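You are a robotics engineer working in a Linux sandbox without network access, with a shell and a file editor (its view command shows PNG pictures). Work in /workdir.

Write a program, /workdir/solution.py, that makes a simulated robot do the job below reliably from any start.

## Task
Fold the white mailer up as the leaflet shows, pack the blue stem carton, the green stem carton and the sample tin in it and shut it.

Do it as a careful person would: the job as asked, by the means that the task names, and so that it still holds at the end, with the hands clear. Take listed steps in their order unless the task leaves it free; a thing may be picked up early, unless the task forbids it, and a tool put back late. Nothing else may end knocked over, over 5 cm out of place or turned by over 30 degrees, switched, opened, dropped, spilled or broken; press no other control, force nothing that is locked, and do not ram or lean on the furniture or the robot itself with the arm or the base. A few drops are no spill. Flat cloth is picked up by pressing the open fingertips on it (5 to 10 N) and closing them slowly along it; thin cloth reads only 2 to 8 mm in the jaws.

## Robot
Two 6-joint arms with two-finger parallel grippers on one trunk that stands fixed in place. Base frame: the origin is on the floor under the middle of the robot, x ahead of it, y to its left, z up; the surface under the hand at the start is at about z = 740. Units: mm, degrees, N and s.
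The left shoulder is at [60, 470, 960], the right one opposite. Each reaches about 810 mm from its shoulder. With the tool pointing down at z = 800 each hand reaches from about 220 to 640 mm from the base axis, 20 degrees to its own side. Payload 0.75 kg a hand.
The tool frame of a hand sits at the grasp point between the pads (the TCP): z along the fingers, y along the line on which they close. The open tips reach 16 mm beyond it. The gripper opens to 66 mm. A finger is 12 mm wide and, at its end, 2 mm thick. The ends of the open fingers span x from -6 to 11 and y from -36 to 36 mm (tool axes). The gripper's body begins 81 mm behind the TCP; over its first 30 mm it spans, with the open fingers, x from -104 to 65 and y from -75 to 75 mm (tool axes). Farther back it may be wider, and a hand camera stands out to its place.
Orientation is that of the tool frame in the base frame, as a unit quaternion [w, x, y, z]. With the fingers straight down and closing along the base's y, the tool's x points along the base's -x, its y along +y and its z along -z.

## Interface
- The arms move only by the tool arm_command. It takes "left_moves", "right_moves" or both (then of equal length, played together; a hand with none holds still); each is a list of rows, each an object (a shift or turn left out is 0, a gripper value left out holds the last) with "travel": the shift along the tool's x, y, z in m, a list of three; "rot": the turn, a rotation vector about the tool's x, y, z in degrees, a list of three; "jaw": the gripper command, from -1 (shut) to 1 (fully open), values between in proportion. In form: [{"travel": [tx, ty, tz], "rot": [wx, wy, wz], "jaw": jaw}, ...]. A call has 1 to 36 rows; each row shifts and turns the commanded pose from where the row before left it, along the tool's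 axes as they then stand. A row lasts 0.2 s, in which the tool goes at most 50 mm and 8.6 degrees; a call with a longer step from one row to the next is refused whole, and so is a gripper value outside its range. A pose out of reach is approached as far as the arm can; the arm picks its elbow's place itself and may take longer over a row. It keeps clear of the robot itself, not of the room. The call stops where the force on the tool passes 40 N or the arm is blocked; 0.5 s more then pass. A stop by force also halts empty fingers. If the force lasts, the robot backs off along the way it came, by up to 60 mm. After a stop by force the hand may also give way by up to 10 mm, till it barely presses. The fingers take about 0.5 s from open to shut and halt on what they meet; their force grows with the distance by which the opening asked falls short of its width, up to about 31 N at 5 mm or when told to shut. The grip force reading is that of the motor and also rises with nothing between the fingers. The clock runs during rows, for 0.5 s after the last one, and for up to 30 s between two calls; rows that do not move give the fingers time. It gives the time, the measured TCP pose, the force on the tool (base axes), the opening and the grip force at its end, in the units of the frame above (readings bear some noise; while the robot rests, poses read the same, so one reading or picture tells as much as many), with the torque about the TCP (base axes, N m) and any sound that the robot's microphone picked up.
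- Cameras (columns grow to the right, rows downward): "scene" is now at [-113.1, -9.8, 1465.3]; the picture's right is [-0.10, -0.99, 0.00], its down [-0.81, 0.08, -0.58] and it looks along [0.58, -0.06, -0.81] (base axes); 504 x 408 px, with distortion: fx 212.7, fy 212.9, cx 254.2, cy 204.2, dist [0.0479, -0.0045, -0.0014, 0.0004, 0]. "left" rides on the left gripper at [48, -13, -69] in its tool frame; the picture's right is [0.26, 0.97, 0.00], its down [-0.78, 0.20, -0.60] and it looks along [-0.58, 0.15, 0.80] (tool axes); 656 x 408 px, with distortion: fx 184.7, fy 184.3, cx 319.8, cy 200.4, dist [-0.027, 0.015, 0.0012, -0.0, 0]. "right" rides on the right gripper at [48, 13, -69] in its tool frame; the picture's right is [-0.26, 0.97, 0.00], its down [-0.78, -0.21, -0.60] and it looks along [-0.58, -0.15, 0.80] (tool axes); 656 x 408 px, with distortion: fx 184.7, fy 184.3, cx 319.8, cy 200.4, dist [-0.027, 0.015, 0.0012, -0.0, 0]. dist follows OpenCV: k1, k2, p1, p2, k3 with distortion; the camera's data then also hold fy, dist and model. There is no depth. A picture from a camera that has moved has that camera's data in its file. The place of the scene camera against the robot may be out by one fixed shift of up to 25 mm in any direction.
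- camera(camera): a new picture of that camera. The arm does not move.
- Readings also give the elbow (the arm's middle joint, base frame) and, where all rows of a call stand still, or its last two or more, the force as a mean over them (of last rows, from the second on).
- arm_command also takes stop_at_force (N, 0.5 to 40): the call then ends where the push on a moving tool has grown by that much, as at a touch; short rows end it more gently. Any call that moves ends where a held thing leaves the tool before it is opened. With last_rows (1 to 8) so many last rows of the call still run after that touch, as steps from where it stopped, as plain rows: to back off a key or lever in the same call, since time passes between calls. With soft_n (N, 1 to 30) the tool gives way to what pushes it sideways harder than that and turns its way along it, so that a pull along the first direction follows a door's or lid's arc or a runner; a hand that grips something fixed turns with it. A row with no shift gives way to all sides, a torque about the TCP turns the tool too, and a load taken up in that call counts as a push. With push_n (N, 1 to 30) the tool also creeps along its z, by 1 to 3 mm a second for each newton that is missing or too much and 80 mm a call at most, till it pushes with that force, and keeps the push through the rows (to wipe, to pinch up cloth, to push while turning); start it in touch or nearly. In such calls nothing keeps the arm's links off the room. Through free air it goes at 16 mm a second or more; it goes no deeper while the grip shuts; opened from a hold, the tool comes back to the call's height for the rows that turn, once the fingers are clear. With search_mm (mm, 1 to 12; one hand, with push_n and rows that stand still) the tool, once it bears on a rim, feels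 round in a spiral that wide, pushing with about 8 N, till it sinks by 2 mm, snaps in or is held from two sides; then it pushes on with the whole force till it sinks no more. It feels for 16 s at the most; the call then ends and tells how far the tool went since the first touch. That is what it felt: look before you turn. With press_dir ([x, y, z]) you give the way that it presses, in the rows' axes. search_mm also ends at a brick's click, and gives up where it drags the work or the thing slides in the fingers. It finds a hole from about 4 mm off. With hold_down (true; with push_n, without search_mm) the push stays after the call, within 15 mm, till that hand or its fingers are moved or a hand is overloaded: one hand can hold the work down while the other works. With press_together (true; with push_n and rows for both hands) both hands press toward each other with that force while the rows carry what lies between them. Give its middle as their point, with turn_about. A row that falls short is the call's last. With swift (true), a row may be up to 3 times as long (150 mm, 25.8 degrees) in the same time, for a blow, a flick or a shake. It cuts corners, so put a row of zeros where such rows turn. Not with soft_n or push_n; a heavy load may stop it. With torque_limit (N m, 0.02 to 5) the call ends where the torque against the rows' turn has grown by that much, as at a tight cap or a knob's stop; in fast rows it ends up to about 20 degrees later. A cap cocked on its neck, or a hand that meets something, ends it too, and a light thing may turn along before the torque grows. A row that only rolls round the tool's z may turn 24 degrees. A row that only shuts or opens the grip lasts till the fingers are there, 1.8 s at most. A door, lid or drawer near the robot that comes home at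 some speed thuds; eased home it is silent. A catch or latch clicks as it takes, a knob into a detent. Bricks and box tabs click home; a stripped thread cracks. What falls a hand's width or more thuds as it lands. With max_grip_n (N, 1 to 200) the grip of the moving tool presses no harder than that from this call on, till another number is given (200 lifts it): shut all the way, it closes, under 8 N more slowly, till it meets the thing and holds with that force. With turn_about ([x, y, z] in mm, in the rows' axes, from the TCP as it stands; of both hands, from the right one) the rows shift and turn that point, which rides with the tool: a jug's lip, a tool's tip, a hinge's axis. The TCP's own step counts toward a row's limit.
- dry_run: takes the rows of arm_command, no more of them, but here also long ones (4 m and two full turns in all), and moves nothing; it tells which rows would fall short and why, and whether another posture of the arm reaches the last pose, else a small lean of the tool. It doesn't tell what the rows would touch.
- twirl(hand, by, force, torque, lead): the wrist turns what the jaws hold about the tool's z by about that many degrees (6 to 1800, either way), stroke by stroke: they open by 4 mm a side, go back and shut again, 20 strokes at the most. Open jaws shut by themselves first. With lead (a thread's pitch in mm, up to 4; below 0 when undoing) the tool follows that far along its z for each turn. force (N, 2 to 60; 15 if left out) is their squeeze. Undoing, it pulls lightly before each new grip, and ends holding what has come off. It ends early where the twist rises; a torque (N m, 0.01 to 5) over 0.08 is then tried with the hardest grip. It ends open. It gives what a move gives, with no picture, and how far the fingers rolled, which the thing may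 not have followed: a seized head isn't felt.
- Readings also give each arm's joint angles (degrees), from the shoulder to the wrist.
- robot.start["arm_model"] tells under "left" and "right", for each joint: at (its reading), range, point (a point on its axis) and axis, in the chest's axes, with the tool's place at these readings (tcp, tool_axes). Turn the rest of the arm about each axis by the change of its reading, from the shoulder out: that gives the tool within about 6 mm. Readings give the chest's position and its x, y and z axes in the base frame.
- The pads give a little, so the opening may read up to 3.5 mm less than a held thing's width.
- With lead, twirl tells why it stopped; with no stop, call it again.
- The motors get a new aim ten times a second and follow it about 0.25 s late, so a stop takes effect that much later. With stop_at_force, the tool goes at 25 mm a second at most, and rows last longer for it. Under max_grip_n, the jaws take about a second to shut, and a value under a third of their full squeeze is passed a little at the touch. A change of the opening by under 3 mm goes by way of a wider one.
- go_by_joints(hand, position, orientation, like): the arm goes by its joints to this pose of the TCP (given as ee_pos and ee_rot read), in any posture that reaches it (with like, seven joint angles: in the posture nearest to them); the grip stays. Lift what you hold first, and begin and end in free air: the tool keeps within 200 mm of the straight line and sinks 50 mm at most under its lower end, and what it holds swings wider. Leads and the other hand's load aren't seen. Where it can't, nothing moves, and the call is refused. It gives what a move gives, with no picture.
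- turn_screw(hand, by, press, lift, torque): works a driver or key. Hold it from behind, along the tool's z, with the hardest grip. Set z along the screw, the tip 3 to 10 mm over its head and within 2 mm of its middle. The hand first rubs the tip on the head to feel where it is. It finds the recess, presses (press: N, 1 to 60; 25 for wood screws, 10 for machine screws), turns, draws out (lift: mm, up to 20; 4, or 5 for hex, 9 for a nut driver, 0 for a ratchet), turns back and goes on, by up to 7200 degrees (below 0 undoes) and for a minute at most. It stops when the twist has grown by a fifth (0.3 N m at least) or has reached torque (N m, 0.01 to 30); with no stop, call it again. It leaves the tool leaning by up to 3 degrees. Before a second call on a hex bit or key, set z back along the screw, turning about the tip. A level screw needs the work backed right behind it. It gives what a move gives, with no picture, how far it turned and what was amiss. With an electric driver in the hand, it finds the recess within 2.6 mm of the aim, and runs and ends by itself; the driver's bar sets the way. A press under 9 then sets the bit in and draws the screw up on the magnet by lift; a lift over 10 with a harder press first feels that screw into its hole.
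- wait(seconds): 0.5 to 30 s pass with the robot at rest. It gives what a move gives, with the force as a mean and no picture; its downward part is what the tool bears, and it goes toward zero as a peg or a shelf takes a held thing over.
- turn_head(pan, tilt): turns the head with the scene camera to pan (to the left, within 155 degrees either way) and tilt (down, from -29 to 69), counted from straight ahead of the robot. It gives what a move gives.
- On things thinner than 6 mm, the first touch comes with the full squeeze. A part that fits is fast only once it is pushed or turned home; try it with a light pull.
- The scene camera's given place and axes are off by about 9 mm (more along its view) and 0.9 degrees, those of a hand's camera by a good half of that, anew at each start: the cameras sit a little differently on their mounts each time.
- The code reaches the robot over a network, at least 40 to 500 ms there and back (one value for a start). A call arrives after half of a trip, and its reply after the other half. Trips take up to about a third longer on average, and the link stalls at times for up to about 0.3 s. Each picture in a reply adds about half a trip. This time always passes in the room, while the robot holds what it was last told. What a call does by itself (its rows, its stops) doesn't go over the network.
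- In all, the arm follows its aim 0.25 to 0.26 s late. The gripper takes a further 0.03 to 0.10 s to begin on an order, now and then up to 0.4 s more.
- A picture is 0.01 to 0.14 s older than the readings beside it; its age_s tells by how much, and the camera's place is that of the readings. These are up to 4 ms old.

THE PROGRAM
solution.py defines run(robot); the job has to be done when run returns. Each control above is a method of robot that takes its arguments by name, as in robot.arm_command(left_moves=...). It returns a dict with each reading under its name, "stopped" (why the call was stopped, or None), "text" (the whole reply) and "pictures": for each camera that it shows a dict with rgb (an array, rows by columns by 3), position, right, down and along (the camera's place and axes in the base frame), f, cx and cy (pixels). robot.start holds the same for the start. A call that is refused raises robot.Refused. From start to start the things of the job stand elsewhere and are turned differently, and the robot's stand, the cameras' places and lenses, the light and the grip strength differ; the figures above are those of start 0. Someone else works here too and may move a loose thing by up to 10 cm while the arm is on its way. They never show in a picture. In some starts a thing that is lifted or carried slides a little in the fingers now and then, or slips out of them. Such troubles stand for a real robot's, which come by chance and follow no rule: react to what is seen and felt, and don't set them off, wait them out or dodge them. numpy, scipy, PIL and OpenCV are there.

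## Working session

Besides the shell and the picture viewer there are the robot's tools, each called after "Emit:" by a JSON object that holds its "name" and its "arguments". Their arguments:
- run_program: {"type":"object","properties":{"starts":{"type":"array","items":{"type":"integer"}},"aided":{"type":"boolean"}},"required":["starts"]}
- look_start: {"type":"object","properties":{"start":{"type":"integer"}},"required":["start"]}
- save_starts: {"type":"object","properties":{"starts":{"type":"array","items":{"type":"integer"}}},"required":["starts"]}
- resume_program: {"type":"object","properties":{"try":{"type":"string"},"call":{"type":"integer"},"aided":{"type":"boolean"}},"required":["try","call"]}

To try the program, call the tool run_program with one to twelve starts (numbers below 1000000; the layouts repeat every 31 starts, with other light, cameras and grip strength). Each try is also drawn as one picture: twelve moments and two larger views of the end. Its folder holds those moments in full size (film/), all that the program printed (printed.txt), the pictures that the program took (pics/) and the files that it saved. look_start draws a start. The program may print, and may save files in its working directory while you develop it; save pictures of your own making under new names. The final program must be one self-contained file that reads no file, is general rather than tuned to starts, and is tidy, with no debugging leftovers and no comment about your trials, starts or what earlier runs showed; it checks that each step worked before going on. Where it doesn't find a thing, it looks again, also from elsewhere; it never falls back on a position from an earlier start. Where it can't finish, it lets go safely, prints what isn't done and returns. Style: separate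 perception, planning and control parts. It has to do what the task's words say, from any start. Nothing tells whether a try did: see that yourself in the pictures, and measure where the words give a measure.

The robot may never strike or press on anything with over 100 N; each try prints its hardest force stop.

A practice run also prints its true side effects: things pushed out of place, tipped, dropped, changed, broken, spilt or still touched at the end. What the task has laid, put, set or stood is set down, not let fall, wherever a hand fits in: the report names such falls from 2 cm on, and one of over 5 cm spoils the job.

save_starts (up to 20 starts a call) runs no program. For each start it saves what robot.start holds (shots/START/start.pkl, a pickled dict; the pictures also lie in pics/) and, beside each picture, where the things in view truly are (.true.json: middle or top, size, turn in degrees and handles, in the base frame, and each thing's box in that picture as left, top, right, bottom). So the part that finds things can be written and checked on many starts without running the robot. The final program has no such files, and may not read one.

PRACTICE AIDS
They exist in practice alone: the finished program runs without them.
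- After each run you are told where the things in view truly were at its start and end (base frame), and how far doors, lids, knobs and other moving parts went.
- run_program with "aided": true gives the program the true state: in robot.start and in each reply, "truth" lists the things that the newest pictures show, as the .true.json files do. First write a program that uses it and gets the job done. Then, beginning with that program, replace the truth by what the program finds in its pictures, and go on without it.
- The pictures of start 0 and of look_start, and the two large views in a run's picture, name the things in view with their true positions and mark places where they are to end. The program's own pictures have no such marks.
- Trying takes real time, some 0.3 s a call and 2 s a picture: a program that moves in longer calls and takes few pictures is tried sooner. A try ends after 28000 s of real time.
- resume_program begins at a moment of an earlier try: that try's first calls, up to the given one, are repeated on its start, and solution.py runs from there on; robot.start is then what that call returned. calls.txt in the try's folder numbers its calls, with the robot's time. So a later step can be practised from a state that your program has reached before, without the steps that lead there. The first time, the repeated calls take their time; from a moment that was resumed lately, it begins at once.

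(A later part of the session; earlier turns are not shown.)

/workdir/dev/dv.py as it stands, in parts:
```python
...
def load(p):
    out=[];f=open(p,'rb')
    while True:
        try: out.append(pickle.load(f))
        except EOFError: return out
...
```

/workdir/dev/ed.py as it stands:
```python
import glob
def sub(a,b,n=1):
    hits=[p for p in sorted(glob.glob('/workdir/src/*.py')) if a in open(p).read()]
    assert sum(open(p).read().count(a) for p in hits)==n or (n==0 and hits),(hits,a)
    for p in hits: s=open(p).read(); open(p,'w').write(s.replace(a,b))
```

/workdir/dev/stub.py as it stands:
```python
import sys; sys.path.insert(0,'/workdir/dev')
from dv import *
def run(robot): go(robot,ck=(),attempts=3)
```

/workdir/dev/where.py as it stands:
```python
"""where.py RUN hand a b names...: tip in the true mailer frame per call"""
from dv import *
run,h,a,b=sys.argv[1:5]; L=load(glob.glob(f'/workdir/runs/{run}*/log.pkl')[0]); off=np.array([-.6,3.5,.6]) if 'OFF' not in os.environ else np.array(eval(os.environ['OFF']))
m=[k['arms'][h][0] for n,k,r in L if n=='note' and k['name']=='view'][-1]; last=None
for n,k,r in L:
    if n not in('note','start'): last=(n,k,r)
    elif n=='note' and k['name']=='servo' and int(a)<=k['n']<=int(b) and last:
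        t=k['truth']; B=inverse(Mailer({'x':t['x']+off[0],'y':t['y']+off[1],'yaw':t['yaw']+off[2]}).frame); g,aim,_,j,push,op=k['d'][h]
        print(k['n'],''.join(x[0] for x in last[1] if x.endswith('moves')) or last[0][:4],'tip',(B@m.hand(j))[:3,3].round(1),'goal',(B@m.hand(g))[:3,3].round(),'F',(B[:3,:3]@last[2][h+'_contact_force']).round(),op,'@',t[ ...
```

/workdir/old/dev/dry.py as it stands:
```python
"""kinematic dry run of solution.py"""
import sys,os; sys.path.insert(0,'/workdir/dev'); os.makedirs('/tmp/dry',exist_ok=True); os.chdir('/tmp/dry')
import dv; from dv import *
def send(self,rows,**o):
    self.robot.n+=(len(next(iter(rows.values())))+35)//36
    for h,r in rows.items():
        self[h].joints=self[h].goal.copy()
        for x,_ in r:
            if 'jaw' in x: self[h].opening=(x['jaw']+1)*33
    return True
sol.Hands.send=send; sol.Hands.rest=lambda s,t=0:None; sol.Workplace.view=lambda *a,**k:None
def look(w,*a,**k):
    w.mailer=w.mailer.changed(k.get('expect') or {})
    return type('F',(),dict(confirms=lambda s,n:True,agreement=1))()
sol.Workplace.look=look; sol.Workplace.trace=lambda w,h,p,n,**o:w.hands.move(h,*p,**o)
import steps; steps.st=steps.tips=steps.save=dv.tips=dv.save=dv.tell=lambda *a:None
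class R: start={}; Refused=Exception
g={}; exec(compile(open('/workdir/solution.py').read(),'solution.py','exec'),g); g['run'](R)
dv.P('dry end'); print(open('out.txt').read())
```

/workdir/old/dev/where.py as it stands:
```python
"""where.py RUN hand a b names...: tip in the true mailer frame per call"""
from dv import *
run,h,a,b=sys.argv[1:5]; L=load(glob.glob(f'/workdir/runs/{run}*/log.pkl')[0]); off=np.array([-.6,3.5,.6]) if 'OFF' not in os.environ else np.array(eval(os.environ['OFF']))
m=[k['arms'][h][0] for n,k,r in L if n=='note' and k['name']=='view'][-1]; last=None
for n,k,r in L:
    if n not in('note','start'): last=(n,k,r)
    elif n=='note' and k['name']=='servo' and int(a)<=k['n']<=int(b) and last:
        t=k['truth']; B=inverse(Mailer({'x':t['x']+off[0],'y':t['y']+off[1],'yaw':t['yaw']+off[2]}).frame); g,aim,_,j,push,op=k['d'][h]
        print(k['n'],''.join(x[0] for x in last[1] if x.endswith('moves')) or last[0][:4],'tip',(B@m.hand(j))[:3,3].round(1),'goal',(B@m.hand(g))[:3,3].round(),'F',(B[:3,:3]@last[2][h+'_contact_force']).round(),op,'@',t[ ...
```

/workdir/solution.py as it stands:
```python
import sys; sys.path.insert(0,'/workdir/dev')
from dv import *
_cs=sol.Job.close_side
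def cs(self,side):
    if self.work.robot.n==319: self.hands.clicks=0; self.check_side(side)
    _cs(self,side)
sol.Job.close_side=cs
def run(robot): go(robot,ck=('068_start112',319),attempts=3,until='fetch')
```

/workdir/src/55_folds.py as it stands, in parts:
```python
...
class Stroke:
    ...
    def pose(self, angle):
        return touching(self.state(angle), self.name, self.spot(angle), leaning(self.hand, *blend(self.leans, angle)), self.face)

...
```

```bash
cd /workdir/dev && python3 - <<'E'
from ed import sub
sub("pose((SIDE[hand] * x, -7, 6), turn","pose((SIDE[hand] * x, -7, 10), turn")
sub('''with its fingertips low down on both faces of a rolled side wall."""''','''with its fingertips on both faces of a rolled side wall, low down but clear of the floor."""''')
E
cd ..; grep -B6 -A8 "STOP" runs/068_start53/out.txt | cut -c1-200 | head -50; cat src/57_table.py
```

```text
90 look 0.96 @360,-109,-72.7 err 5,-5,-1
97 look 0.97 @375,-49,-83.1 err 6,-7,-1
104 look 0.95 @384,-11,-90.2 err 7,-6,-1
# 104 raise the back wall t241 real313
107 look 0.99 @383,-10,-90.1 err 6,-5,-1
112 look 0.96 @384,-12,-90.1 err 7,-6,-1
STOP 115 stopped in row 8 (left hand): the force on the tool passed its limit at 40 N (the readings are 
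122 look 0.96 @386,-12,-88.8 err 7,-6,-1 Rbe 6
124 look 0.96 @386,-12,-88.8 err 7,-6,-1
132 look 0.97 @386,-11,-88.6 err 7,-5,-1 Rbe 12
145 look 0.91 @385,-12,-88.7 err 6,-6,-1 back 49 Rbe 14
# 145 raise the front wall t337 real483
151 look 0.99 @383,-10,-88.8 err 6,-6,-1
156 look 0.97 @384,-12,-88.7 err 6,-7,-1
164 look 0.94 @385,-12,-88.7 err 7,-7,-1 Rfe 2(TRUE 6)
--
  >> 385 heard: click, click
392 look 0.78 @386,-12,-90.1 err 7,-5,-0 Louter 90 Linner 98? Rinner 93(TRUE 98)
# 392 fetch the blue stem carton from behind the lid t1039 real1559
395 spot b 561,172,1 true 550,179,1 z749
  !! 405 left joint step [ 2.  2.  3. 21.  5. 22.] pitch 18
406 look 0.95 @386,-12,-90.8 err 7,-6,-1 Rinner 93?(TRUE 98)
STOP 411 stopped in row 1 (left hand): the force on the tool passed its limit at 40 N (the readings are 
Trouble while trying to fetch the blue stem carton from behind the lid: a hand met more force than it may
  at ['do:63', 'fetch:319', 'carry:312', 'set_down:319', 'release:286', 'grip:246', 'send:135']
422 look 0.95 @387,-12,-90.5 err 8,-6,-0 Rinner 93?(TRUE 98)
427 look 0.86 @385,-11,-90.4 err 6,-5,-0 Rinner 93?(TRUE 98)
# 427 fetch the blue stem carton from behind the lid t1121 real1654
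# 430 bend the lid back t1134 real1662
433 look 0.85 @385,-13,-90.4 err 6,-7,-0 Rinner 93?(TRUE 98)
449 look 0.56 @388,-13,-93.2 err 8,-7,-2 back 89?(TRUE 83) lid -46?(TRUE -42) Rinner 93(TRUE 98)
# ======================================================================
# Planning: where the blank and the things go
# ======================================================================

HOME = {"x": 383.0, "y": -10.0, "yaw": -91.0}  # where both hands reach all of the blank
EXACT, NEAR, WORKABLE = (6, 1.5), (10, 2.5), (22, 5)  # shifts and turns by which the mailer may be off it
HANDS_ROOM = (295.0, 135.0)  # half the size of the space that the hands need beside it
PASSING_X = 190.0  # how far from the mailer's middle things are carried past it
GRASP_HEIGHT, GRASP_LEAN = 5.0, 12.0


def gap_to_blank(mailer, block):
    points = apply(inverse(mailer.frame), filled(block, 5))
    return min(panel.outside_by(points).min() for panel in PANELS.values())


def ways_home(mailer):
    """Sequences of places that lead the blank home: turning as it shifts, earlier, or later."""
    def place(shift, twist):
        shares = {"x": max(shift, twist), "y": shift, "yaw": twist}
        return mailer.changed({name: mailer[name] + share * (HOME[name] - mailer[name]) for name, share in shares.items()})

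    return [[place(np.clip(share - bow * share * (1 - share), 0, 1), np.clip(share + bow * share * (1 - share), 0, 1))
             for share in np.linspace(0, 1, 9)] for bow in (0, 0.7, -0.7, 1.5, -1.5)]


def next_slide(mailer, blocks):
    """The place to slide the blank toward next; it is chosen too far, since the blank lags behind the fingers."""
    way = max(ways_home(mailer), key=lambda way: min([25] + [gap_to_blank(place, block) for place in way[2:] for block in blocks]))
    near = [place for place in way[2:] if distance(place.frame, mailer.frame) < 70 and abs(place["yaw"] - mailer["yaw"]) < 16]
    goal = near[-1] if near else way[1]
    return mailer.changed({name: mailer[name] + 1.12 * (goal[name] - mailer[name]) for name in HOME})


def sliding_pose(mailer, hand, model):
    """Pose and opening of a hand with its fingertips on its own side of the mailer, flat or locked."""
    if mailer[f"{hand} outer"] > 80:
        hold = max((BESIDE_LID if mailer[f"{hand} wing"] > 60 else BEFORE_WING, STEEP_ON_SIDE),
                   key=lambda each: min(15, model.ease(shifted(pressing_side(mailer, hand, each), 45 * UP))))
        return pressing_side(mailer, hand, hold), hold[2]
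    if max(mailer[name] for name in CREASES) > 8:
        return pressing(mailer, hand, (185, 0), leaning(hand, 15, 0, 270), 0), 0
    spots = apply(mailer.frame, np.multiply([(150, 0, 3), (120, 30, 3), (60, 90, 3)], (SIDE[hand], 1, 1)))
    spot = max(spots, key=lambda spot: min(spot[0], STAND_X + 105))
    outward = (spot - model.shoulder) * (1, 1, 0)
    return pose(spot, attitude(np.interp(np.linalg.norm(outward), (330, 480), (0.1, 0.33)) * unit(outward) - UP, -outward)), 30


def is_in_the_way(mailer, block):
    x, y, _ = np.abs(apply(inverse(Mailer(HOME).frame), filled(block, 5))).T
    return (((x < HANDS_ROOM[0]) & (y < HANDS_ROOM[1] - 20 * (block[0, 1] > 0))).any()
            or min(gap_to_blank(place, block) for place in ways_home(mailer)[0][(8 if block[0, 1] > 0 else 2):]) < 20)


def waiting_place(mailer, thing, blocks):
    """A place out of the way: on the narrow left end of the table beside the lid, else the nearest free one."""
    if thing.place[1, 3] > HOME["y"]:
        return pose((HOME["x"] + 178, HOME["y"] + 180, TABLE_Z))
    places = [pose(point, thing.place[:3, :3]) for point in cuboid(range(300, 600, 20), range(-480, -310, 20), [TABLE_Z])]
    for place in sorted(places, key=lambda place: distance(place, thing.place)):
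        if (not is_in_the_way(mailer, thing.block(shifted(place, 20 * Y_AXIS)))
                and all(cdist(filled(thing.block(place), 4), filled(block, 4)).min() > 40 for block in blocks)):
            return place
    raise StepFailed(f"there is no room for the {thing.name}")


def is_behind_lid(mailer, thing):
    """Whether the lid, bent back, would leave a hand no room to pick a thing up."""
    x, y, _ = (inverse(mailer.frame) @ thing.place)[:3, 3]
    return abs(x) < 215 and y > 40


def place_beside(mailer, hand):
    return mailer.frame @ pose((SIDE[hand] * (PASSING_X - 15), -30, -HALF_THICK), turn(UP * 90))


def grasp_pose(model, place):
    """The hand's pose that holds a thing across its width, leaning toward one of its ends."""
    return max((place @ pose(GRASP_HEIGHT * UP, turn(Y_AXIS * lean) @ attitude(-UP, -X_AXIS))
                for lean in (-GRASP_LEAN, GRASP_LEAN)), key=lambda grasp: min(20, model.ease(grasp)))


def best_grasp(model, thing, obstacles):
    """A grasp with the camera toward the shoulder; on a round thing, turned as far as it takes to keep clear."""
    outward = (thing.place[:3, 3] - model.shoulder) * (1, 1, 0)
    if not thing.is_round:
        return grasp_pose(model, thing.place @ pose(rotation=turn(UP * 180 * (thing.place[:3, 0] @ outward < 0))))
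    grasps = [grasp_pose(model, pose(thing.place[:3, 3], turn(UP * (bearing(outward) + angle))))
              for angle in (0, 25, -25, 50, -50, 75, -75)]
    return max(grasps, key=lambda grasp: min(20, hand_gap(grasp, FULL_OPENING, obstacles), 3 * model.ease(grasp)))


def handier_way_round(model, start, place, grip):
    """A place as it is or turned end for end, whichever the hand that holds the thing gets to more easily."""
    return max((place, place @ pose(rotation=turn(UP * 180))),
               key=lambda end: min(25, model.ease(end @ grip)) - abs(difference(end, start)[5]) / 20)


def carrying_path(mailer, hand, start, end):
    """Places of a thing on its way: low over the table, leaning away from the lid's wing, and over the side wall."""
    def beside(x, y, z, like, lean=0):
        return pose(apply(mailer.frame, (SIDE[hand] * x, y, z)), turn(SIDE[hand] * lean * mailer.frame[:3, 1]) @ like[:3, :3])

    low, high = 30, WALL + 22
    (x, y, _), (end_x, end_y, _) = ((inverse(mailer.frame) @ place)[:3, 3] * (SIDE[hand], 1, 1) for place in (start, end))
    if mailer[f"{hand} outer"] < 45:
        return [shifted(start, low * UP), shifted(end, low * UP)]
    if abs(x) < FLOOR_X and abs(y) < FLOOR_Y:
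        return [beside(x, y, high, start), beside(end_x, end_y, high, end)]
    path = [shifted(start, low * UP)]
    if y > 0:
        path += [beside(max(x, PASSING_X), y, low, start, 23 * (x < 250)), beside(PASSING_X, -25, low, start, 23)]
    if end_x > FLOOR_X:
        return path + [shifted(end, low * UP)]
    return path + [beside(PASSING_X, -15, low, end), beside(160, 0, high, end), beside(end_x, end_y, high, end)]


def nudging(mailer, hand, point):
    """A hand's pose in the mailer with the ridge on the back of its shut fingers at a point."""
    return mailer.frame @ pose(point - 4 * SIDE[hand] * X_AXIS, turn(X_AXIS * 8) @ leaning(hand, GRASP_LEAN, 0, 0))


def lies_clear_inside(mailer, thing):
    """Whether a thing lies in the mailer and leaves room for the wings and the tuck flap."""
    x, y, _ = apply(inverse(mailer.frame), thing.block()).T
    return np.abs(x).max() < LID_X - 6 and -FLOOR_Y + 16 < y.min() and y.max() < FLOOR_Y + 5
```

```bash
cd /workdir/dev && OFF=7,-6,-1 python3 where.py 068_start53 left 399 413 "left outer" | cut -c1-200; for r in 52 54 55 58 110; do n=$(grep "bend the lid" ../runs/068_start$r/out.txt | head -1 | cut -d' ' -f2); echo $r; OFF=0,0,0 python3 where.py 068_start$r left $((n-7)) $((n-4)) | cut -c1-200; done; python3 - <<'E'
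from dv import *
L=load('/workdir/runs/068_start53/log.pkl')
for n,k,r in L:
    if r and n!='start' and k['n']==411: print(k,r['text'])
E
```

```text
399 l tip [-188.5  172.2    4.1] goal [-187.  172.    4.] F [1. 2. 4.] 56.0 @ 379.0 -6.0 -90.0 0 89.6
400 l tip [-185.4  169.5    1.2] goal [-187.  172.    4.] F [ -7. -11.   4.] 56.0 @ 379.0 -6.0 -90.0 0 89.6
401 l tip [-186.2  169.4    1. ] goal [-187.  172.    4.] F [3. 6. 7.] 33.4 @ 379.0 -6.0 -90.0 0 89.6
402 l tip [-185.8  168.1   32.2] goal [-187.  172.   33.] F [ 0.  2. -8.] 33.3 @ 379.0 -6.0 -90.0 0 89.6
403 l tip [-194.8  169.    33.6] goal [-195.  171.   35.] F [ 9. 19. -7.] 33.1 @ 379.0 -6.0 -90.0 0 89.6
404 l tip [-190.8  -31.1   33.9] goal [-192.  -28.   35.] F [ 7. 11. -7.] 33.1 @ 379.0 -6.0 -90.0 0 89.6
405 l tip [-173.7  -36.3   34.6] goal [-175.  -33.   34.] F [-9. -7.  2.] 33.1 @ 379.0 -6.0 -90.0 0 89.6
407 l tip [-173.9  -36.    33.5] goal [-175.  -33.   34.] F [-8. -8.  4.] 33.1 @ 379.0 -6.0 -90.0 0 89.6
408 l tip [-174.1  -32.3   33.7] goal [-175.  -33.   34.] F [-8. -7.  3.] 33.1 @ 379.0 -6.0 -90.0 0 89.6
409 l tip [-177.1  -34.1   10. ] goal [-175.  -33.   11.] F [3. 2. 5.] 33.1 @ 379.0 -6.0 -90.0 0 89.6
410 l tip [-177.2  -34.5    1. ] goal [-175.  -33.    1.] F [-3. -3.  9.] 33.1 @ 379.0 -6.0 -90.0 0 89.6
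411 l tip [-180.3  -33.9    1.2] goal [-175.  -33.    1.] F [2. 1. 1.] 47.1 @ 379.0 -6.0 -90.0 0 89.6
412 go_b tip [-180.1  -34.3    1. ] goal [-180.  -34.    1.] F [ 0.  0. -3.] 47.1 @ 379.0 -6.0 -90.0 0 89.6
413 go_b tip [-180.1  -34.2    1.1] goal [-180.  -34.    1.] F [ 0. -1. -2.] 47.1 @ 379.0 -6.0 -90.0 0 89.6
52
375 l tip [-174.   -31.1   10.7] goal [-173.  -32.   11.] F [2. 2. 5.] 33.3 @ 382.0 -14.0 -90.0 0
376 l tip [-173.8  -30.8    3. ] goal [-173.  -32.    1.] F [-1.  0.  9.] 33.3 @ 382.0 -14.0 -90.0 0
377 l tip [-175.   -31.6    0.4] goal [-173.  -32.    1.] F [-3. -2.  7.] 54.2 @ 382.0 -14.0 -90.0 0
54
369 l tip [-175.   -35.3   11.4] goal [-177.  -35.   11.] F [-0.  1.  5.] 33.3 @ 383.0 -10.0 -91.0 0
370 l tip [-174.8  -35.6    5.9] goal [-177.  -35.    1.] F [ 0.  0. 12.] 33.3 @ 383.0 -10.0 -91.0 0
371 l tip [-175.7  -36.3    2.2] goal [-177.  -35.    1.] F [2. 1. 6.] 54.5 @ 383.0 -10.0 -91.0 0
55
377 l tip [-174.2  -28.5   33.7] goal [-174.  -30.   34.] F [ 7.  5. -7.] 33.2 @ 378.0 -12.0 -89.0 0
378 l tip [-175.4  -30.2   11.7] goal [-174.  -30.   11.] F [3. 0. 4.] 33.2 @ 378.0 -12.0 -89.0 0
379 l tip [-178.   -31.9    1.3] goal [-174.  -30.    1.] F [-7. -6.  7.] 33.2 @ 378.0 -12.0 -89.0 0
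380 l tip [-177.3  -32.1    0.5] goal [-173.  -30.    1.] F [-5. -5.  7.] 53.7 @ 378.0 -11.0 -89.0 0
58
348 l tip [-181.1  -35.8   32.1] goal [-180.  -34.   34.] F [-1. -1.  2.] 33.3 @ 391.0 -14.0 -90.0 0
349 l tip [-180.1  -35.7    9.4] goal [-180.  -34.   11.] F [-0. -0.  6.] 33.3 @ 391.0 -14.0 -90.0 0
350 l tip [-179.8  -34.9    0.6] goal [-180.  -34.    1.] F [2. 1. 7.] 33.3 @ 391.0 -14.0 -90.0 0
351 l tip [-180.   -34.4    0.7] goal [-180.  -34.    1.] F [2. 2. 1.] 54.3 @ 391.0 -14.0 -90.0 0
110
403 l tip [-170.8  -26.7   34.1] goal [-172.  -27.   34.] F [-6. -5.  1.] 65.7 @ 382.0 -12.0 -90.0 0
404 l tip [-171.3  -27.9   42.8] goal [-172.  -27.   44.] F [-2. -2. -9.] 65.7 @ 382.0 -12.0 -90.0 0
405 l tip [-172.3  -25.6   97.1] goal [-173.  -24.   98.] F [-1. -2. -9.] 65.7 @ 382.0 -12.0 -89.0 0
406 l tip [-412.2  -46.   236.6] goal [-413.  -45.  238.] F [ 4. 12.  1.] 65.7 @ 382.0 -12.0 -89.0 0
{'left_moves': [{'jaw': 0.6363636363636365}, {}], 'max_grip_n': 200, 'n': 411} time: 1086.8
left_ee_pos: [353.5, 181.3, 757.0]
left_ee_rot: [0.093, -0.022, 0.995, 0.036]
left_contact_force: [0.7, -1.9, 0.7]
left_mean force: [-3.77, 4.99, 11.04]
left_torque: [0.37, 0.1, -0.04]
left_grip_width: 47.1
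left_grasp_force: 0.1
left_joint angles: [49.8, 31.5, 0.0, 109.1, -18.2, 37.2, 66.7]
left_elbow: [193.9, 312.0, 1185.1]
right_ee_pos: [367.7, -100.2, 826.0]
right_ee_rot: [-0.186, 0.674, 0.691, 0.181]
right_contact_force: [-4.0, -1.7, 1.6]
right_mean force: [0.68, -1.2, 21.3]
right_torque: [0.0, -0.49, -0.2]
right_grip_width: 47.8
right_grasp_force: 0.1
right_joint angles: [41.0, 26.9, 0.0, 105.4, 42.4, 35.0, 96.9]
right_elbow: [203.0, -346.1, 1201.0]
left joints allow a turn about the tool's z of: [240.0, -110.0]
chest position: [-0.0, -0.0, 960.0]
chest axes: [[1.0, 0.0, 0.0001], [0.0, 1.0, 0.0], [-0.0001, 0.0, 1.0]]
head pan, tilt: [-10.1, 52.1]
stops so far: 2, the hardest at 40 N
stopped in row 1 (left hand): the force on the tool passed its limit at 40 N (the readings are from after the stop); the commanded pose is now the measured one
```

```bash
cd /workdir/dev && (timeout 550 python3 dry.py 3 2>&1 | tail -5; tail -5 out.txt); cd ..; cp dev/stub.py solution.py
```

```text
# 67 put the blue stem carton aside t0 real0
# 67 EXC AttributeError("type object 'R' has no attribute 'go_by_joints'") ['dv.py:76', '70_job.py:63', '70_job.py:111', '60_workplace.py:261', '60_workplace.py:141', '40_control.py:217', '40_control.py:156', '40_control.py:166', 'dv.py:19']

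tail: cannot open 'out.txt' for reading: No such file or directory
```

```bash
cd /workdir/dev && cat dry.py
```

```text
"""kinematic dry run of the job: dry.py START [dx dy dyaw]"""
import sys,os,json; sys.path.insert(0,'/workdir/dev'); os.makedirs('/tmp/dry',exist_ok=True); os.chdir('/tmp/dry')
import dv; from dv import *
CHECK=os.environ.get('CHECK','').split(',')
def send(self,rows,**o):
    self.robot.n+=(len(next(iter(rows.values())))+35)//36
    for h,r in rows.items():
        self[h].joints=self[h].goal.copy()
        for x,_ in r:
            if 'jaw' in x: self[h].opening=(x['jaw']+1)*33
    st=[(f.name,f.lineno) for f in traceback.extract_stack() if '70_' in f.filename or '60_' in f.filename]
    if any(n=='lock_side' for n,_ in st): self.clicks+=1
    if any(n in CHECK for n,_ in st):
        c=clear(W,{h:(self[h].pose,self[h].opening if not any(n=='carry' for n,_ in st) else 36) for h in rows},None,3)
        if c: P('     ',st[-1],c)
sol.Hands.send=send; sol.Hands.rest=lambda s,t=0:None; sol.Workplace.view=lambda *a,**k:None
def look(w,*a,expect=None):
    w.robot.n+=len(a); w.mailer=w.mailer.changed({k:v[1] for k,v in (expect or {}).items()})
    if traceback.extract_stack()[-2].name=='slide_home' and 'motion' in sys._getframe(1).f_locals:
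        n=next_slide(w.mailer,w.blocks()); w.mailer=w.mailer.changed({k:w.mailer[k]+.75*(n[k]-w.mailer[k]) for k in HOME}); P('  slid',{k:w.mailer[k] for k in HOME},[round(gap_to_blank(w.mailer,b)) for b in w.blocks()])
    return type('F',(),dict(confirms=lambda s,n:True,agreement=1))()
sol.Workplace.look=look; sol.Workplace.has_hold_of=lambda *a:True
def spot(w,h,thing,around,floor):
    if thing.place is None: thing.place=sys._getframe(1).f_locals['place']
    if sys._getframe(1).f_code.co_name=='push_to_back': thing.place=w.mailer.frame@pose((0,35,1.5))
    return True
sol.Workplace.spot=spot
class R: start={}; Refused=KeyError
W=pickle.load(open('/workdir/runs/009_start14/ck_67.pkl','rb'))[0]
T=json.load(open(f'/workdir/shots/{sys.argv[1]}/pics/000_scene.true.json')); T=T if isinstance(T,list) else T.get('things',T); d={t['name']:t for t in T}
W.things=things_to_pack(); W.holds=dict.fromkeys(HANDS); W.hands.clicks=0
for a in W.hands.arms.values(): a.restart(); a.in_step=True
for t in W.things: t.place=pose((*d[t.name]['centre'][:2],740),turn(UP*d[t.name]['yaw']))
m=d['white mailer']; W.mailer=Mailer({'x':m['centre'][0],'y':m['centre'][1],'yaw':m['yaw']})
for k,v in zip(HOME,sys.argv[2:]): HOME[k]+=float(v)
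job=object.__new__(Job); job.work=W; job.hands=W.hands; job.locked=set(); job.lid_pressed=job.laid_straight=False; W.calibrated=True; job.troubles=(); W.robot=W.hands.robot=Log(R,67); sol.print=P
dv.begin=lambda *a:(job,None); SAVED=[]; dv.save=lambda j,l:SAVED.append((l,snap(j)))
def snap(j):
    r=j.work.robot; j.work.robot=j.hands.robot=None; b=pickle.dumps(j); j.work.robot=j.hands.robot=r; return b
go(R,until=os.environ.get("UNTIL"))
if __name__=="__main__": print(open("out.txt").read())
```

```bash
cd /workdir/dev && sed -i 's/^sol.Hands.send=send; /sol.Hands.send=send; sol.Hands.aim_at=lambda s,a:False; /' dry.py && timeout 550 python3 dry.py 3 2>&1 | tail -45 | cut -c1-150; ls ../shots | tr '\n' ' '
```

```text
# 67 put the blue stem carton aside t0 real0
# 80 lay the blank straight t0 real0
  slid {x 385.0, y -101.8, yaw -112.1} [63, 86, 82]
  slid {x 383.9, y -76.8, yaw -100.1} [37, 119, 86]
  slid {x 383.1, y -20.7, yaw -92.5} [44, 189, 125]
  slid {x 383.0, y -11.7, yaw -91.2} [37, 197, 137]
# 113 raise the back wall t0 real1
# 141 raise the front wall t0 real2
# 172 stand the back wall up t0 real4
# 193 stand the front wall up t0 real5
# 208 fold the right back ear in t0 real6
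# 225 fold the right front ear in t0 real8
# 234 lock the right side wall t0 real8
# 263 fold the left back ear in t0 real10
# 285 fold the left front ear in t0 real14
# 294 lock the left side wall t0 real14
# 323 fetch the blue stem carton from behind the lid t0 real15
  !! 332 left joint step [ 2.  2.  3. 19.  5. 20.] pitch 13
# 339 bend the lid back t0 real16
# 347 pack the blue stem carton t0 real17
# 368 push the blue stem carton to the back t0 real18
# 375 pack the green stem carton t0 real18
# 396 pack the sample tin t0 real18
# 416 crease the tuck flap t0 real19
# 438 fold the left wing in t0 real20
# 450 fold the right wing in t0 real21
# 476 lower the lid t0 real22
# 496 tuck the flap in t0 real23
# 505 press the lid home t0 real24
# 525 ALL DONE t0 real25

0 1 10 11 12 13 14 15 16 17 18 19 2 20 21 22 23 24 25 26 27 28 29 3 30 4 5 6 7 8 9 
```

Emit:
{"name": "run_program", "arguments": {"starts": [59,60,61,81,82,87,88,62,63,64,65,66], "aided": true}}

```text
start 59: the program ran to its end; ended at 1173 s after 543 calls; force stops 2, the hardest at 40 N; side effects: none; picture: runs/079_start59/film.png
truly, at the start (base frame, mm): white mailer middle [326.0, -109.0, 741.0], turned -77.0 degrees; blue stem carton middle [393.0, 150.0, 749.0], turned 10.0 degrees; white mailer inside top [330.0, -108.0, 743.0], turned -77.0 degrees; green stem carton middle [352.0, -420.0, 749.0], turned -23.0 degrees; sample tin middle [544.0, -374.0, 748.0], turned -86.0 degrees; white mailer left outer wall middle [300.0, 8.0, 741.0], turned to -0.0 degrees (shut 90.0, open 0.0); white mailer left wall top middle [292.0, 42.0, 741.0], turned to 0.0 degrees (shut 90.0, open 0.0); white mailer left inner wall middle [284.0, 75.0, 741.0], turned to 0.0 degrees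 (shut 90.0, open 0.0); white mailer left front ear middle [220.0, -21.0, 741.0], turned to -0.0 degrees (shut 90.0, open 0.0); white mailer left back ear middle [384.0, 15.0, 741.0], turned to 0.0 degrees (shut 90.0, open 0.0); white mailer front wall middle [243.0, -128.0, 741.0], turned to 0.0 degrees (shut 90.0, open 0.0); white mailer back wall middle [409.0, -91.0, 741.0], turned to -0.0 degrees (shut 90.0, open 0.0); white mailer left lid wing middle [469.0, 26.0, 741.0], turned to 0.0 degrees (shut 90.0, open 0.0); white mailer right inner wall middle [367.0, -294.0, 741.0], turned to 0.0 degrees (shut 90.0, open 0.0); white mailer right wall top middle [360.0, -260.0, 741.0], turned to 0.0 degrees (shut 90.0, open 0.0); white mailer right outer wall middle [352.0, -226.0, 741.0], turned to -0.0 degrees (shut 90.0, open 0.0)
truly, at the end (base frame, mm): white mailer middle [388.0, -21.0, 741.0], turned -92.0 degrees; blue stem carton middle [418.0, -28.0, 752.0], turned -95.0 degrees; white mailer inside top [392.0, -21.0, 743.0], turned -92.0 degrees; green stem carton middle [352.0, -420.0, 749.0], turned -23.0 degrees; sample tin middle [544.0, -374.0, 748.0], turned -86.0 degrees; white mailer right wall top middle [385.0, -106.0, 805.0], turned to 89.2 degrees (shut 90.0, open 0.0); white mailer left wall top middle [390.0, 65.0, 805.0], turned to 79.9 degrees (shut 90.0, open 0.0); white mailer right lid wing middle [485.0, -123.0, 839.0], turned to -0.1 degrees (shut 90.0, open 0.0); white mailer left lid wing middle [490.0, 77.0, 839.0], turned to -0.0 degrees (shut 90.0, open 0.0); white mailer right outer wall middle [385.0, -109.0, 773.0], turned to 89.5 degrees (shut 90.0, open 0.0); white mailer left outer wall middle [390.0, 68.0, 773.0], turned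 to 89.6 degrees (shut 90.0, open 0.0); white mailer right inner wall middle [385.0, -102.0, 774.0], turned to 90.1 degrees (shut 90.0, open 0.0); white mailer right back ear middle [419.0, -107.0, 774.0], turned to 89.4 degrees (shut 90.0, open 0.0); white mailer left inner wall middle [390.0, 61.0, 775.0], turned to 99.4 degrees (shut 90.0, open 0.0); white mailer left back ear middle [423.0, 64.0, 774.0], turned to 89.4 degrees (shut 90.0, open 0.0); white mailer lid middle [488.0, -23.0, 839.0], turned to -42.6 degrees (shut 90.0, open 0.0)
truly, parts that move: white mailer left outer wall turns from 90 (shut) to 0 (open) degrees: -0 at the start, -0.6 to 90.3 on the way, 89.6 at the end; white mailer left wall top turns from 90 (shut) to 0 (open) degrees: 0 at the start, -0.1 to 98.9 on the way, 79.9 at the end; white mailer left inner wall turns from 90 (shut) to 0 (open) degrees: 0 at the start, 0 to 109.3 on the way, 99.4 at the end; white mailer left front ear turns from 90 (shut) to 0 (open) degrees: -0 at the start, -36.7 to 165.1 on the way, 89.5 at the end; white mailer left back ear turns from 90 (shut) to 0 (open) degrees: 0 at the start, -68.5 to 155.3 on the way, 89.4 at the end; white mailer front wall turns from 90 (shut) to 0 (open) degrees: 0 at the start, 0 to 150.9 on the way, 88.7 at the end; white mailer back wall turns from 90 (shut) to 0 (open) degrees: -0 at the start, -0 to 159.8 on the way, 84 at the end; white mailer left lid wing turns from 90 (shut) to 0 (open) degrees: 0 at the start, 0 to 0.1 on the way, -0 at the end

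start 60: the program ran to its end; ended at 1457 s after 664 calls; force stops 0; side effects: none; picture: runs/079_start60/film.png
truly, at the start (base frame, mm): white mailer middle [420.0, -124.0, 741.0], turned -115.0 degrees; blue stem carton middle [362.0, 161.0, 749.0], turned -19.0 degrees; white mailer inside top [424.0, -125.0, 743.0], turned -115.0 degrees; green stem carton middle [465.0, -439.0, 749.0], turned -18.0 degrees; sample tin middle [435.0, -350.0, 748.0], turned -122.0 degrees; white mailer front wall middle [343.0, -88.0, 741.0], turned to 0.0 degrees (shut 90.0, open 0.0); white mailer left front ear middle [390.0, 10.0, 741.0], turned to -0.0 degrees (shut 90.0, open 0.0); white mailer right front ear middle [298.0, -187.0, 741.0], turned to -0.0 degrees (shut 90.0, open 0.0); white mailer left outer wall middle [471.0, -15.0, 741.0], turned to -0.0 degrees (shut 90.0, open 0.0); white mailer right inner wall middle [341.0, -295.0, 741.0], turned to 0.0 degrees (shut 90.0, open 0.0); white mailer right wall top middle [355.0, -264.0, 741.0], turned to 0.0 degrees (shut 90.0, open 0.0); white mailer left wall top middle [486.0, 17.0, 741.0], turned to 0.0 degrees (shut 90.0, open 0.0); white mailer right outer wall middle [370.0, -233.0, 741.0], turned to -0.0 degrees (shut 90.0, open 0.0); white mailer right back ear middle [451.0, -258.0, 741.0], turned to 0.0 degrees (shut 90.0, open 0.0); white mailer left inner wall middle [500.0, 48.0, 741.0], turned to 0.0 degrees (shut 90.0, open 0.0); white mailer back wall middle [498.0, -160.0, 741.0], turned to -0.0 degrees (shut 90.0, open 0.0)
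truly, at the end (base frame, mm): white mailer middle [387.0, -11.0, 742.0], turned -92.0 degrees; white mailer inside top [391.0, -11.0, 743.0], turned -92.0 degrees; white mailer right wall top middle [384.0, -96.0, 805.0], turned to 81.7 degrees (shut 90.0, open 0.0); white mailer right outer wall middle [384.0, -100.0, 773.0], turned to 89.6 degrees (shut 90.0, open 0.0); white mailer left wall top middle [389.0, 74.0, 804.0], turned to 95.0 degrees (shut 90.0, open 0.0); white mailer right inner wall middle [384.0, -92.0, 775.0], turned to 97.5 degrees (shut 90.0, open 0.0); white mailer right lid wing middle [385.0, -88.0, 779.0], turned to 89.1 degrees (shut 90.0, open 0.0); white mailer left outer wall middle [389.0, 77.0, 773.0], turned to 89.6 degrees (shut 90.0, open 0.0); white mailer left inner wall middle [389.0, 70.0, 773.0], turned to 84.6 degrees (shut 90.0, open 0.0); white mailer left lid wing middle [390.0, 66.0, 779.0], turned to 88.8 degrees (shut 90.0, open 0.0); white mailer lid middle [387.0, -11.0, 802.0], turned to 91.2 degrees (shut 90.0, open 0.0)
truly, parts that move: white mailer front wall turns from 90 (shut) to 0 (open) degrees: 0 at the start, 0 to 153 on the way, 89.2 at the end; white mailer left front ear turns from 90 (shut) to 0 (open) degrees: -0 at the start, -44.8 to 169.1 on the way, 89.5 at the end; white mailer right front ear turns from 90 (shut) to 0 (open) degrees: -0 at the start, -44.8 to 153.5 on the way, 89.5 at the end; white mailer left outer wall turns from 90 (shut) to 0 (open) degrees: -0 at the start, -1.4 to 90.4 on the way, 89.6 at the end; white mailer right inner wall turns from 90 (shut) to 0 (open) degrees: 0 at the start, -0.1 to 107.4 on the way, 97.5 at the end; white mailer right wall top turns from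 90 (shut) to 0 (open) degrees: 0 at the start, 0 to 99.4 on the way, 81.7 at the end; white mailer left wall top turns from 90 (shut) to 0 (open) degrees: 0 at the start, -0.1 to 99 on the way, 95 at the end; white mailer right outer wall turns from 90 (shut) to 0 (open) degrees: -0 at the start, -0.1 to 90.4 on the way, 89.6 at the end

start 61: the program ran to its end; ended at 1487 s after 697 calls; force stops 0; side effects: none; picture: runs/079_start61/film.png
truly, at the start (base frame, mm): white mailer middle [384.0, -99.0, 741.0], turned -102.0 degrees; blue stem carton middle [316.0, 154.0, 749.0], turned -11.0 degrees; white mailer inside top [388.0, -100.0, 743.0], turned -102.0 degrees; green stem carton middle [457.0, -444.0, 749.0], turned 18.0 degrees; sample tin middle [479.0, -352.0, 748.0], turned -120.0 degrees; white mailer left front ear middle [324.0, 24.0, 741.0], turned to -0.0 degrees (shut 90.0, open 0.0); white mailer front wall middle [301.0, -82.0, 741.0], turned to 0.0 degrees (shut 90.0, open 0.0); white mailer left outer wall middle [409.0, 18.0, 741.0], turned to -0.0 degrees (shut 90.0, open 0.0); white mailer left wall top middle [416.0, 52.0, 741.0], turned to 0.0 degrees (shut 90.0, open 0.0); white mailer right front ear middle [280.0, -189.0, 741.0], turned to -0.0 degrees (shut 90.0, open 0.0); white mailer left inner wall middle [423.0, 86.0, 741.0], turned to 0.0 degrees (shut 90.0, open 0.0); white mailer right inner wall middle [346.0, -284.0, 741.0], turned to 0.0 degrees (shut 90.0, open 0.0); white mailer left back ear middle [489.0, -10.0, 741.0], turned to 0.0 degrees (shut 90.0, open 0.0); white mailer back wall middle [468.0, -117.0, 741.0], turned to -0.0 degrees (shut 90.0, open 0.0); white mailer right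 outer wall middle [360.0, -217.0, 741.0], turned to -0.0 degrees (shut 90.0, open 0.0); white mailer right wall top middle [353.0, -251.0, 741.0], turned to 0.0 degrees (shut 90.0, open 0.0)
truly, at the end (base frame, mm): white mailer middle [386.0, -8.0, 742.0], turned -88.0 degrees; white mailer inside top [390.0, -7.0, 743.0], turned -88.0 degrees; white mailer right wall top middle [389.0, -93.0, 805.0], turned to 81.5 degrees (shut 90.0, open 0.0); white mailer right outer wall middle [389.0, -96.0, 773.0], turned to 89.6 degrees (shut 90.0, open 0.0); white mailer left wall top middle [383.0, 78.0, 804.0], turned to 94.9 degrees (shut 90.0, open 0.0); white mailer right inner wall middle [389.0, -89.0, 775.0], turned to 97.8 degrees (shut 90.0, open 0.0); white mailer right lid wing middle [390.0, -84.0, 779.0], turned to 92.0 degrees (shut 90.0, open 0.0); white mailer left outer wall middle [383.0, 81.0, 773.0], turned to 89.6 degrees (shut 90.0, open 0.0); white mailer left inner wall middle [384.0, 74.0, 773.0], turned to 84.7 degrees (shut 90.0, open 0.0); white mailer left lid wing middle [385.0, 70.0, 779.0], turned to 88.7 degrees (shut 90.0, open 0.0); white mailer lid middle [386.0, -8.0, 802.0], turned to 91.3 degrees (shut 90.0, open 0.0); white mailer front wall middle [332.0, -9.0, 773.0], turned to 89.2 degrees (shut 90.0, open 0.0); white mailer tuck flap middle [335.0, -9.0, 772.0], turned to 88.3 degrees (shut 90.0, open 0.0)
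truly, parts that move: white mailer left front ear turns from 90 (shut) to 0 (open) degrees: -0 at the start, -43.6 to 167.9 on the way, 89.5 at the end; white mailer front wall turns from 90 (shut) to 0 (open) degrees: 0 at the start, 0 to 152.7 on the way, 89.2 at the end; white mailer left outer wall turns from 90 (shut) to 0 (open) degrees: -0 at the start, -0.2 to 90.4 on the way, 89.6 at the end; white mailer left wall top turns from 90 (shut) to 0 (open) degrees: 0 at the start, -0.1 to 98.9 on the way, 94.9 at the end; white mailer right front ear turns from 90 (shut) to 0 (open) degrees: -0 at the start, -43.5 to 153.8 on the way, 89.5 at the end; white mailer left inner wall turns from 90 (shut) to 0 (open) degrees: 0 at the start, 0 to 108.2 on the way, 84.7 at the end; white mailer right inner wall turns from 90 (shut) to 0 (open) degrees: 0 at the start, -0.1 to 108.6 on the way, 97.8 at the end; white mailer left back ear turns from 90 (shut) to 0 (open) degrees: 0 at the start, -68.8 to 154.8 on the way, 89.4 at the end

start 81: the program ran to its end; ended at 1548 s after 645 calls; force stops 0; side effects: none; picture: runs/079_start81/film.png
truly, at the start (base frame, mm): white mailer middle [374.0, -140.0, 741.0], turned -104.0 degrees; blue stem carton middle [320.0, 121.0, 749.0], turned 17.0 degrees; white mailer inside top [378.0, -141.0, 743.0], turned -104.0 degrees; green stem carton middle [331.0, -420.0, 749.0], turned 33.0 degrees; sample tin middle [448.0, -425.0, 748.0], turned -60.0 degrees; white mailer left front ear middle [320.0, -13.0, 741.0], turned to -0.0 degrees (shut 90.0, open 0.0); white mailer front wall middle [292.0, -118.0, 741.0], turned to 0.0 degrees (shut 90.0, open 0.0); white mailer left outer wall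 middle [404.0, -23.0, 741.0], turned to -0.0 degrees (shut 90.0, open 0.0); white mailer left wall top middle [413.0, 10.0, 741.0], turned to 0.0 degrees (shut 90.0, open 0.0); white mailer left inner wall middle [421.0, 44.0, 741.0], turned to 0.0 degrees (shut 90.0, open 0.0); white mailer left back ear middle [483.0, -55.0, 741.0], turned to 0.0 degrees (shut 90.0, open 0.0); white mailer right front ear middle [266.0, -224.0, 741.0], turned to -0.0 degrees (shut 90.0, open 0.0); white mailer back wall middle [457.0, -161.0, 741.0], turned to -0.0 degrees (shut 90.0, open 0.0); white mailer right outer wall middle [344.0, -256.0, 741.0], turned to -0.0 degrees (shut 90.0, open 0.0); white mailer right wall top middle [336.0, -289.0, 741.0], turned to 0.0 degrees (shut 90.0, open 0.0); white mailer left lid wing middle [563.0, -85.0, 741.0], turned to 0.0 degrees (shut 90.0, open 0.0)
truly, at the end (base frame, mm): white mailer middle [403.0, -4.0, 742.0], turned -87.0 degrees; white mailer right wall top middle [407.0, -89.0, 805.0], turned to 81.0 degrees (shut 90.0, open 0.0); white mailer left wall top middle [399.0, 81.0, 804.0], turned to 95.0 degrees (shut 90.0, open 0.0); white mailer right outer wall middle [407.0, -92.0, 773.0], turned to 89.6 degrees (shut 90.0, open 0.0); white mailer left outer wall middle [398.0, 85.0, 773.0], turned to 89.6 degrees (shut 90.0, open 0.0); white mailer right inner wall middle [407.0, -85.0, 775.0], turned to 98.3 degrees (shut 90.0, open 0.0); white mailer right lid wing middle [409.0, -81.0, 779.0], turned to 89.1 degrees (shut 90.0, open 0.0); white mailer left inner wall middle [399.0, 77.0, 773.0], turned to 84.6 degrees (shut 90.0, open 0.0); white mailer left lid wing middle [401.0, 74.0, 779.0], turned to 88.8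 degrees (shut 90.0, open 0.0); white mailer lid middle [404.0, -4.0, 802.0], turned to 92.5 degrees (shut 90.0, open 0.0)
truly, parts that move: white mailer left front ear turns from 90 (shut) to 0 (open) degrees: -0 at the start, -46.3 to 166.3 on the way, 89.5 at the end; white mailer front wall turns from 90 (shut) to 0 (open) degrees: 0 at the start, 0 to 153.4 on the way, 89 at the end; white mailer left outer wall turns from 90 (shut) to 0 (open) degrees: -0 at the start, -0.1 to 90.4 on the way, 89.6 at the end; white mailer left wall top turns from 90 (shut) to 0 (open) degrees: 0 at the start, -0.1 to 98 on the way, 95 at the end; white mailer left inner wall turns from 90 (shut) to 0 (open) degrees: 0 at the start, -0.1 to 108.7 on the way, 84.6 at the end; white mailer left back ear turns from 90 (shut) to 0 (open) degrees: 0 at the start, -61.8 to 151.5 on the way, 89.5 at the end; white mailer right front ear turns from 90 (shut) to 0 (open) degrees: -0 at the start, -46.3 to 153.2 on the way, 89.5 at the end; white mailer back wall turns from 90 (shut) to 0 (open) degrees: -0 at the start, -0 to 157.7 on the way, 89.9 at the end

start 82: the program ran to its end; ended at 1663 s after 672 calls; force stops 1, the hardest at 40 N; side effects: none; picture: runs/079_start82/film.png
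truly, at the start (base frame, mm): white mailer middle [356.0, -157.0, 741.0], turned -98.0 degrees; blue stem carton middle [471.0, 147.0, 749.0], turned -23.0 degrees; white mailer inside top [360.0, -158.0, 743.0], turned -98.0 degrees; green stem carton middle [339.0, -439.0, 749.0], turned 26.0 degrees; sample tin middle [472.0, -399.0, 748.0], turned -89.0 degrees; white mailer right inner wall middle [329.0, -344.0, 741.0], turned to 0.0 degrees (shut 90.0, open 0.0); white mailer right wall top middle [333.0, -310.0, 741.0], turned to 0.0 degrees (shut 90.0, open 0.0); white mailer right outer wall middle [339.0, -276.0, 741.0], turned to -0.0 degrees (shut 90.0, open 0.0); white mailer right back ear middle [423.0, -277.0, 741.0], turned to 0.0 degrees (shut 90.0, open 0.0); white mailer left front ear middle [288.0, -37.0, 741.0], turned to -0.0 degrees (shut 90.0, open 0.0); white mailer right front ear middle [257.0, -253.0, 741.0], turned to -0.0 degrees (shut 90.0, open 0.0); white mailer left outer wall middle [373.0, -38.0, 741.0], turned to -0.0 degrees (shut 90.0, open 0.0); white mailer left wall top middle [378.0, -4.0, 741.0], turned to 0.0 degrees (shut 90.0, open 0.0); white mailer right lid wing middle [509.0, -281.0, 741.0], turned to 0.0 degrees (shut 90.0, open 0.0); white mailer left inner wall middle [383.0, 30.0, 741.0], turned to 0.0 degrees (shut 90.0, open 0.0); white mailer front wall middle [272.0, -145.0, 741.0], turned to 0.0 degrees (shut 90.0, open 0.0)
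truly, at the end (base frame, mm): white mailer middle [385.0, -8.0, 741.0], turned -89.0 degrees; white mailer inside top [389.0, -8.0, 743.0], turned -89.0 degrees; white mailer right wall top middle [387.0, -93.0, 805.0], turned to 82.0 degrees (shut 90.0, open 0.0); white mailer right outer wall middle [387.0, -96.0, 773.0], turned to 89.6 degrees (shut 90.0, open 0.0); white mailer right inner wall middle [387.0, -89.0, 774.0], turned to 97.3 degrees (shut 90.0, open 0.0); white mailer right lid wing middle [388.0, -85.0, 779.0], turned to 89.1 degrees (shut 90.0, open 0.0); white mailer left wall top middle [383.0, 78.0, 804.0], turned to 91.1 degrees (shut 90.0, open 0.0); white mailer left outer wall middle [383.0, 81.0, 773.0], turned to 89.6 degrees (shut 90.0, open 0.0); white mailer left lid wing middle [384.0, 70.0, 779.0], turned to 87.9 degrees (shut 90.0, open 0.0); white mailer lid middle [385.0, -8.0, 802.0], turned to 91.3 degrees (shut 90.0, open 0.0); white mailer front wall middle [330.0, -9.0, 773.0], turned to 89.3 degrees (shut 90.0, open 0.0); white mailer tuck flap middle [333.0, -9.0, 772.0], turned to 88.3 degrees (shut 90.0, open 0.0)
truly, parts that move: white mailer right inner wall turns from 90 (shut) to 0 (open) degrees: 0 at the start, -0.3 to 108.2 on the way, 97.3 at the end; white mailer right wall top turns from 90 (shut) to 0 (open) degrees: 0 at the start, -0.1 to 98.8 on the way, 82 at the end; white mailer right outer wall turns from 90 (shut) to 0 (open) degrees: -0 at the start, -0.3 to 90.4 on the way, 89.6 at the end; white mailer right back ear turns from 90 (shut) to 0 (open) degrees: 0 at the start, -62.3 to 145.4 on the way, 89.5 at the end; white mailer left front ear turns from 90 (shut) to 0 (open) degrees: -0 at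 the start, -38.6 to 171.8 on the way, 89.5 at the end; white mailer right front ear turns from 90 (shut) to 0 (open) degrees: -0 at the start, -38.5 to 153.9 on the way, 89.5 at the end; white mailer left outer wall turns from 90 (shut) to 0 (open) degrees: -0 at the start, -1.4 to 90.4 on the way, 89.6 at the end; white mailer left wall top turns from 90 (shut) to 0 (open) degrees: 0 at the start, -0.2 to 98.9 on the way, 91.1 at the end

start 87: the program ran to its end; ended at 1128 s after 427 calls; force stops 1, the hardest at 40 N; side effects: none; picture: runs/079_start87/film.png
truly, at the start (base frame, mm): white mailer middle [342.0, -164.0, 741.0], turned -62.0 degrees; blue stem carton middle [423.0, 106.0, 749.0], turned 28.0 degrees; white mailer inside top [345.0, -162.0, 743.0], turned -62.0 degrees; green stem carton middle [316.0, -405.0, 749.0], turned 17.0 degrees; sample tin middle [541.0, -327.0, 748.0], turned -107.0 degrees; white mailer left inner wall middle [254.0, 3.0, 741.0], turned to 0.0 degrees (shut 90.0, open 0.0); white mailer left wall top middle [270.0, -27.0, 741.0], turned to 0.0 degrees (shut 90.0, open 0.0); white mailer left outer wall middle [286.0, -58.0, 741.0], turned to -0.0 degrees (shut 90.0, open 0.0); white mailer left back ear middle [366.0, -29.0, 741.0], turned to 0.0 degrees (shut 90.0, open 0.0); white mailer left front ear middle [217.0, -107.0, 741.0], turned to -0.0 degrees (shut 90.0, open 0.0); white mailer right inner wall middle [430.0, -331.0, 741.0], turned to 0.0 degrees (shut 90.0, open 0.0); white mailer left lid wing middle [445.0, 4.0, 741.0], turned to 0.0 degrees (shut 90.0, open 0.0); white mailer right wall top middle [414.0, -301.0, 741.0], turned to 0.0 degrees (shut 90.0, open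 0.0); white mailer right outer wall middle [398.0, -270.0, 741.0], turned to -0.0 degrees (shut 90.0, open 0.0); white mailer right front ear middle [318.0, -299.0, 741.0], turned to -0.0 degrees (shut 90.0, open 0.0); white mailer back wall middle [418.0, -124.0, 741.0], turned to -0.0 degrees (shut 90.0, open 0.0)
truly, at the end (base frame, mm): white mailer middle [393.0, -12.0, 741.0], turned -86.0 degrees; blue stem carton middle [564.0, 168.0, 749.0], turned 0.0 degrees; white mailer inside top [397.0, -11.0, 743.0], turned -86.0 degrees; green stem carton middle [316.0, -405.0, 749.0], turned 17.0 degrees; sample tin middle [541.0, -327.0, 748.0], turned -107.0 degrees; white mailer left lid wing middle [451.0, 92.0, 857.0], turned to 0.0 degrees (shut 90.0, open 0.0); white mailer right lid wing middle [441.0, -95.0, 859.0], turned to 67.5 degrees (shut 90.0, open 0.0); white mailer left inner wall middle [381.0, 177.0, 743.0], turned to 0.1 degrees (shut 90.0, open 0.0); white mailer left wall top middle [383.0, 143.0, 742.0], turned to -0.2 degrees (shut 90.0, open 0.0); white mailer right wall top middle [400.0, -122.0, 804.0], turned to 13.5 degrees (shut 90.0, open 0.0); white mailer left front ear middle [325.0, 92.0, 772.0], turned to -18.8 degrees (shut 90.0, open 0.0); white mailer left back ear middle [454.0, 98.0, 770.0], turned to -27.5 degrees (shut 90.0, open 0.0); white mailer left outer wall middle [385.0, 108.0, 742.0], turned to 0.6 degrees (shut 90.0, open 0.0); white mailer right inner wall middle [398.0, -91.0, 810.0], turned to 92.1 degrees (shut 90.0, open 0.0); white mailer right outer wall middle [399.0, -111.0, 771.0], turned to 70.2 degrees (shut 90.0, open 0.0); white mailer right back ear middle [431.0, -96.0, 774.0], turned to 87.1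 degrees (shut 90.0, open 0.0)
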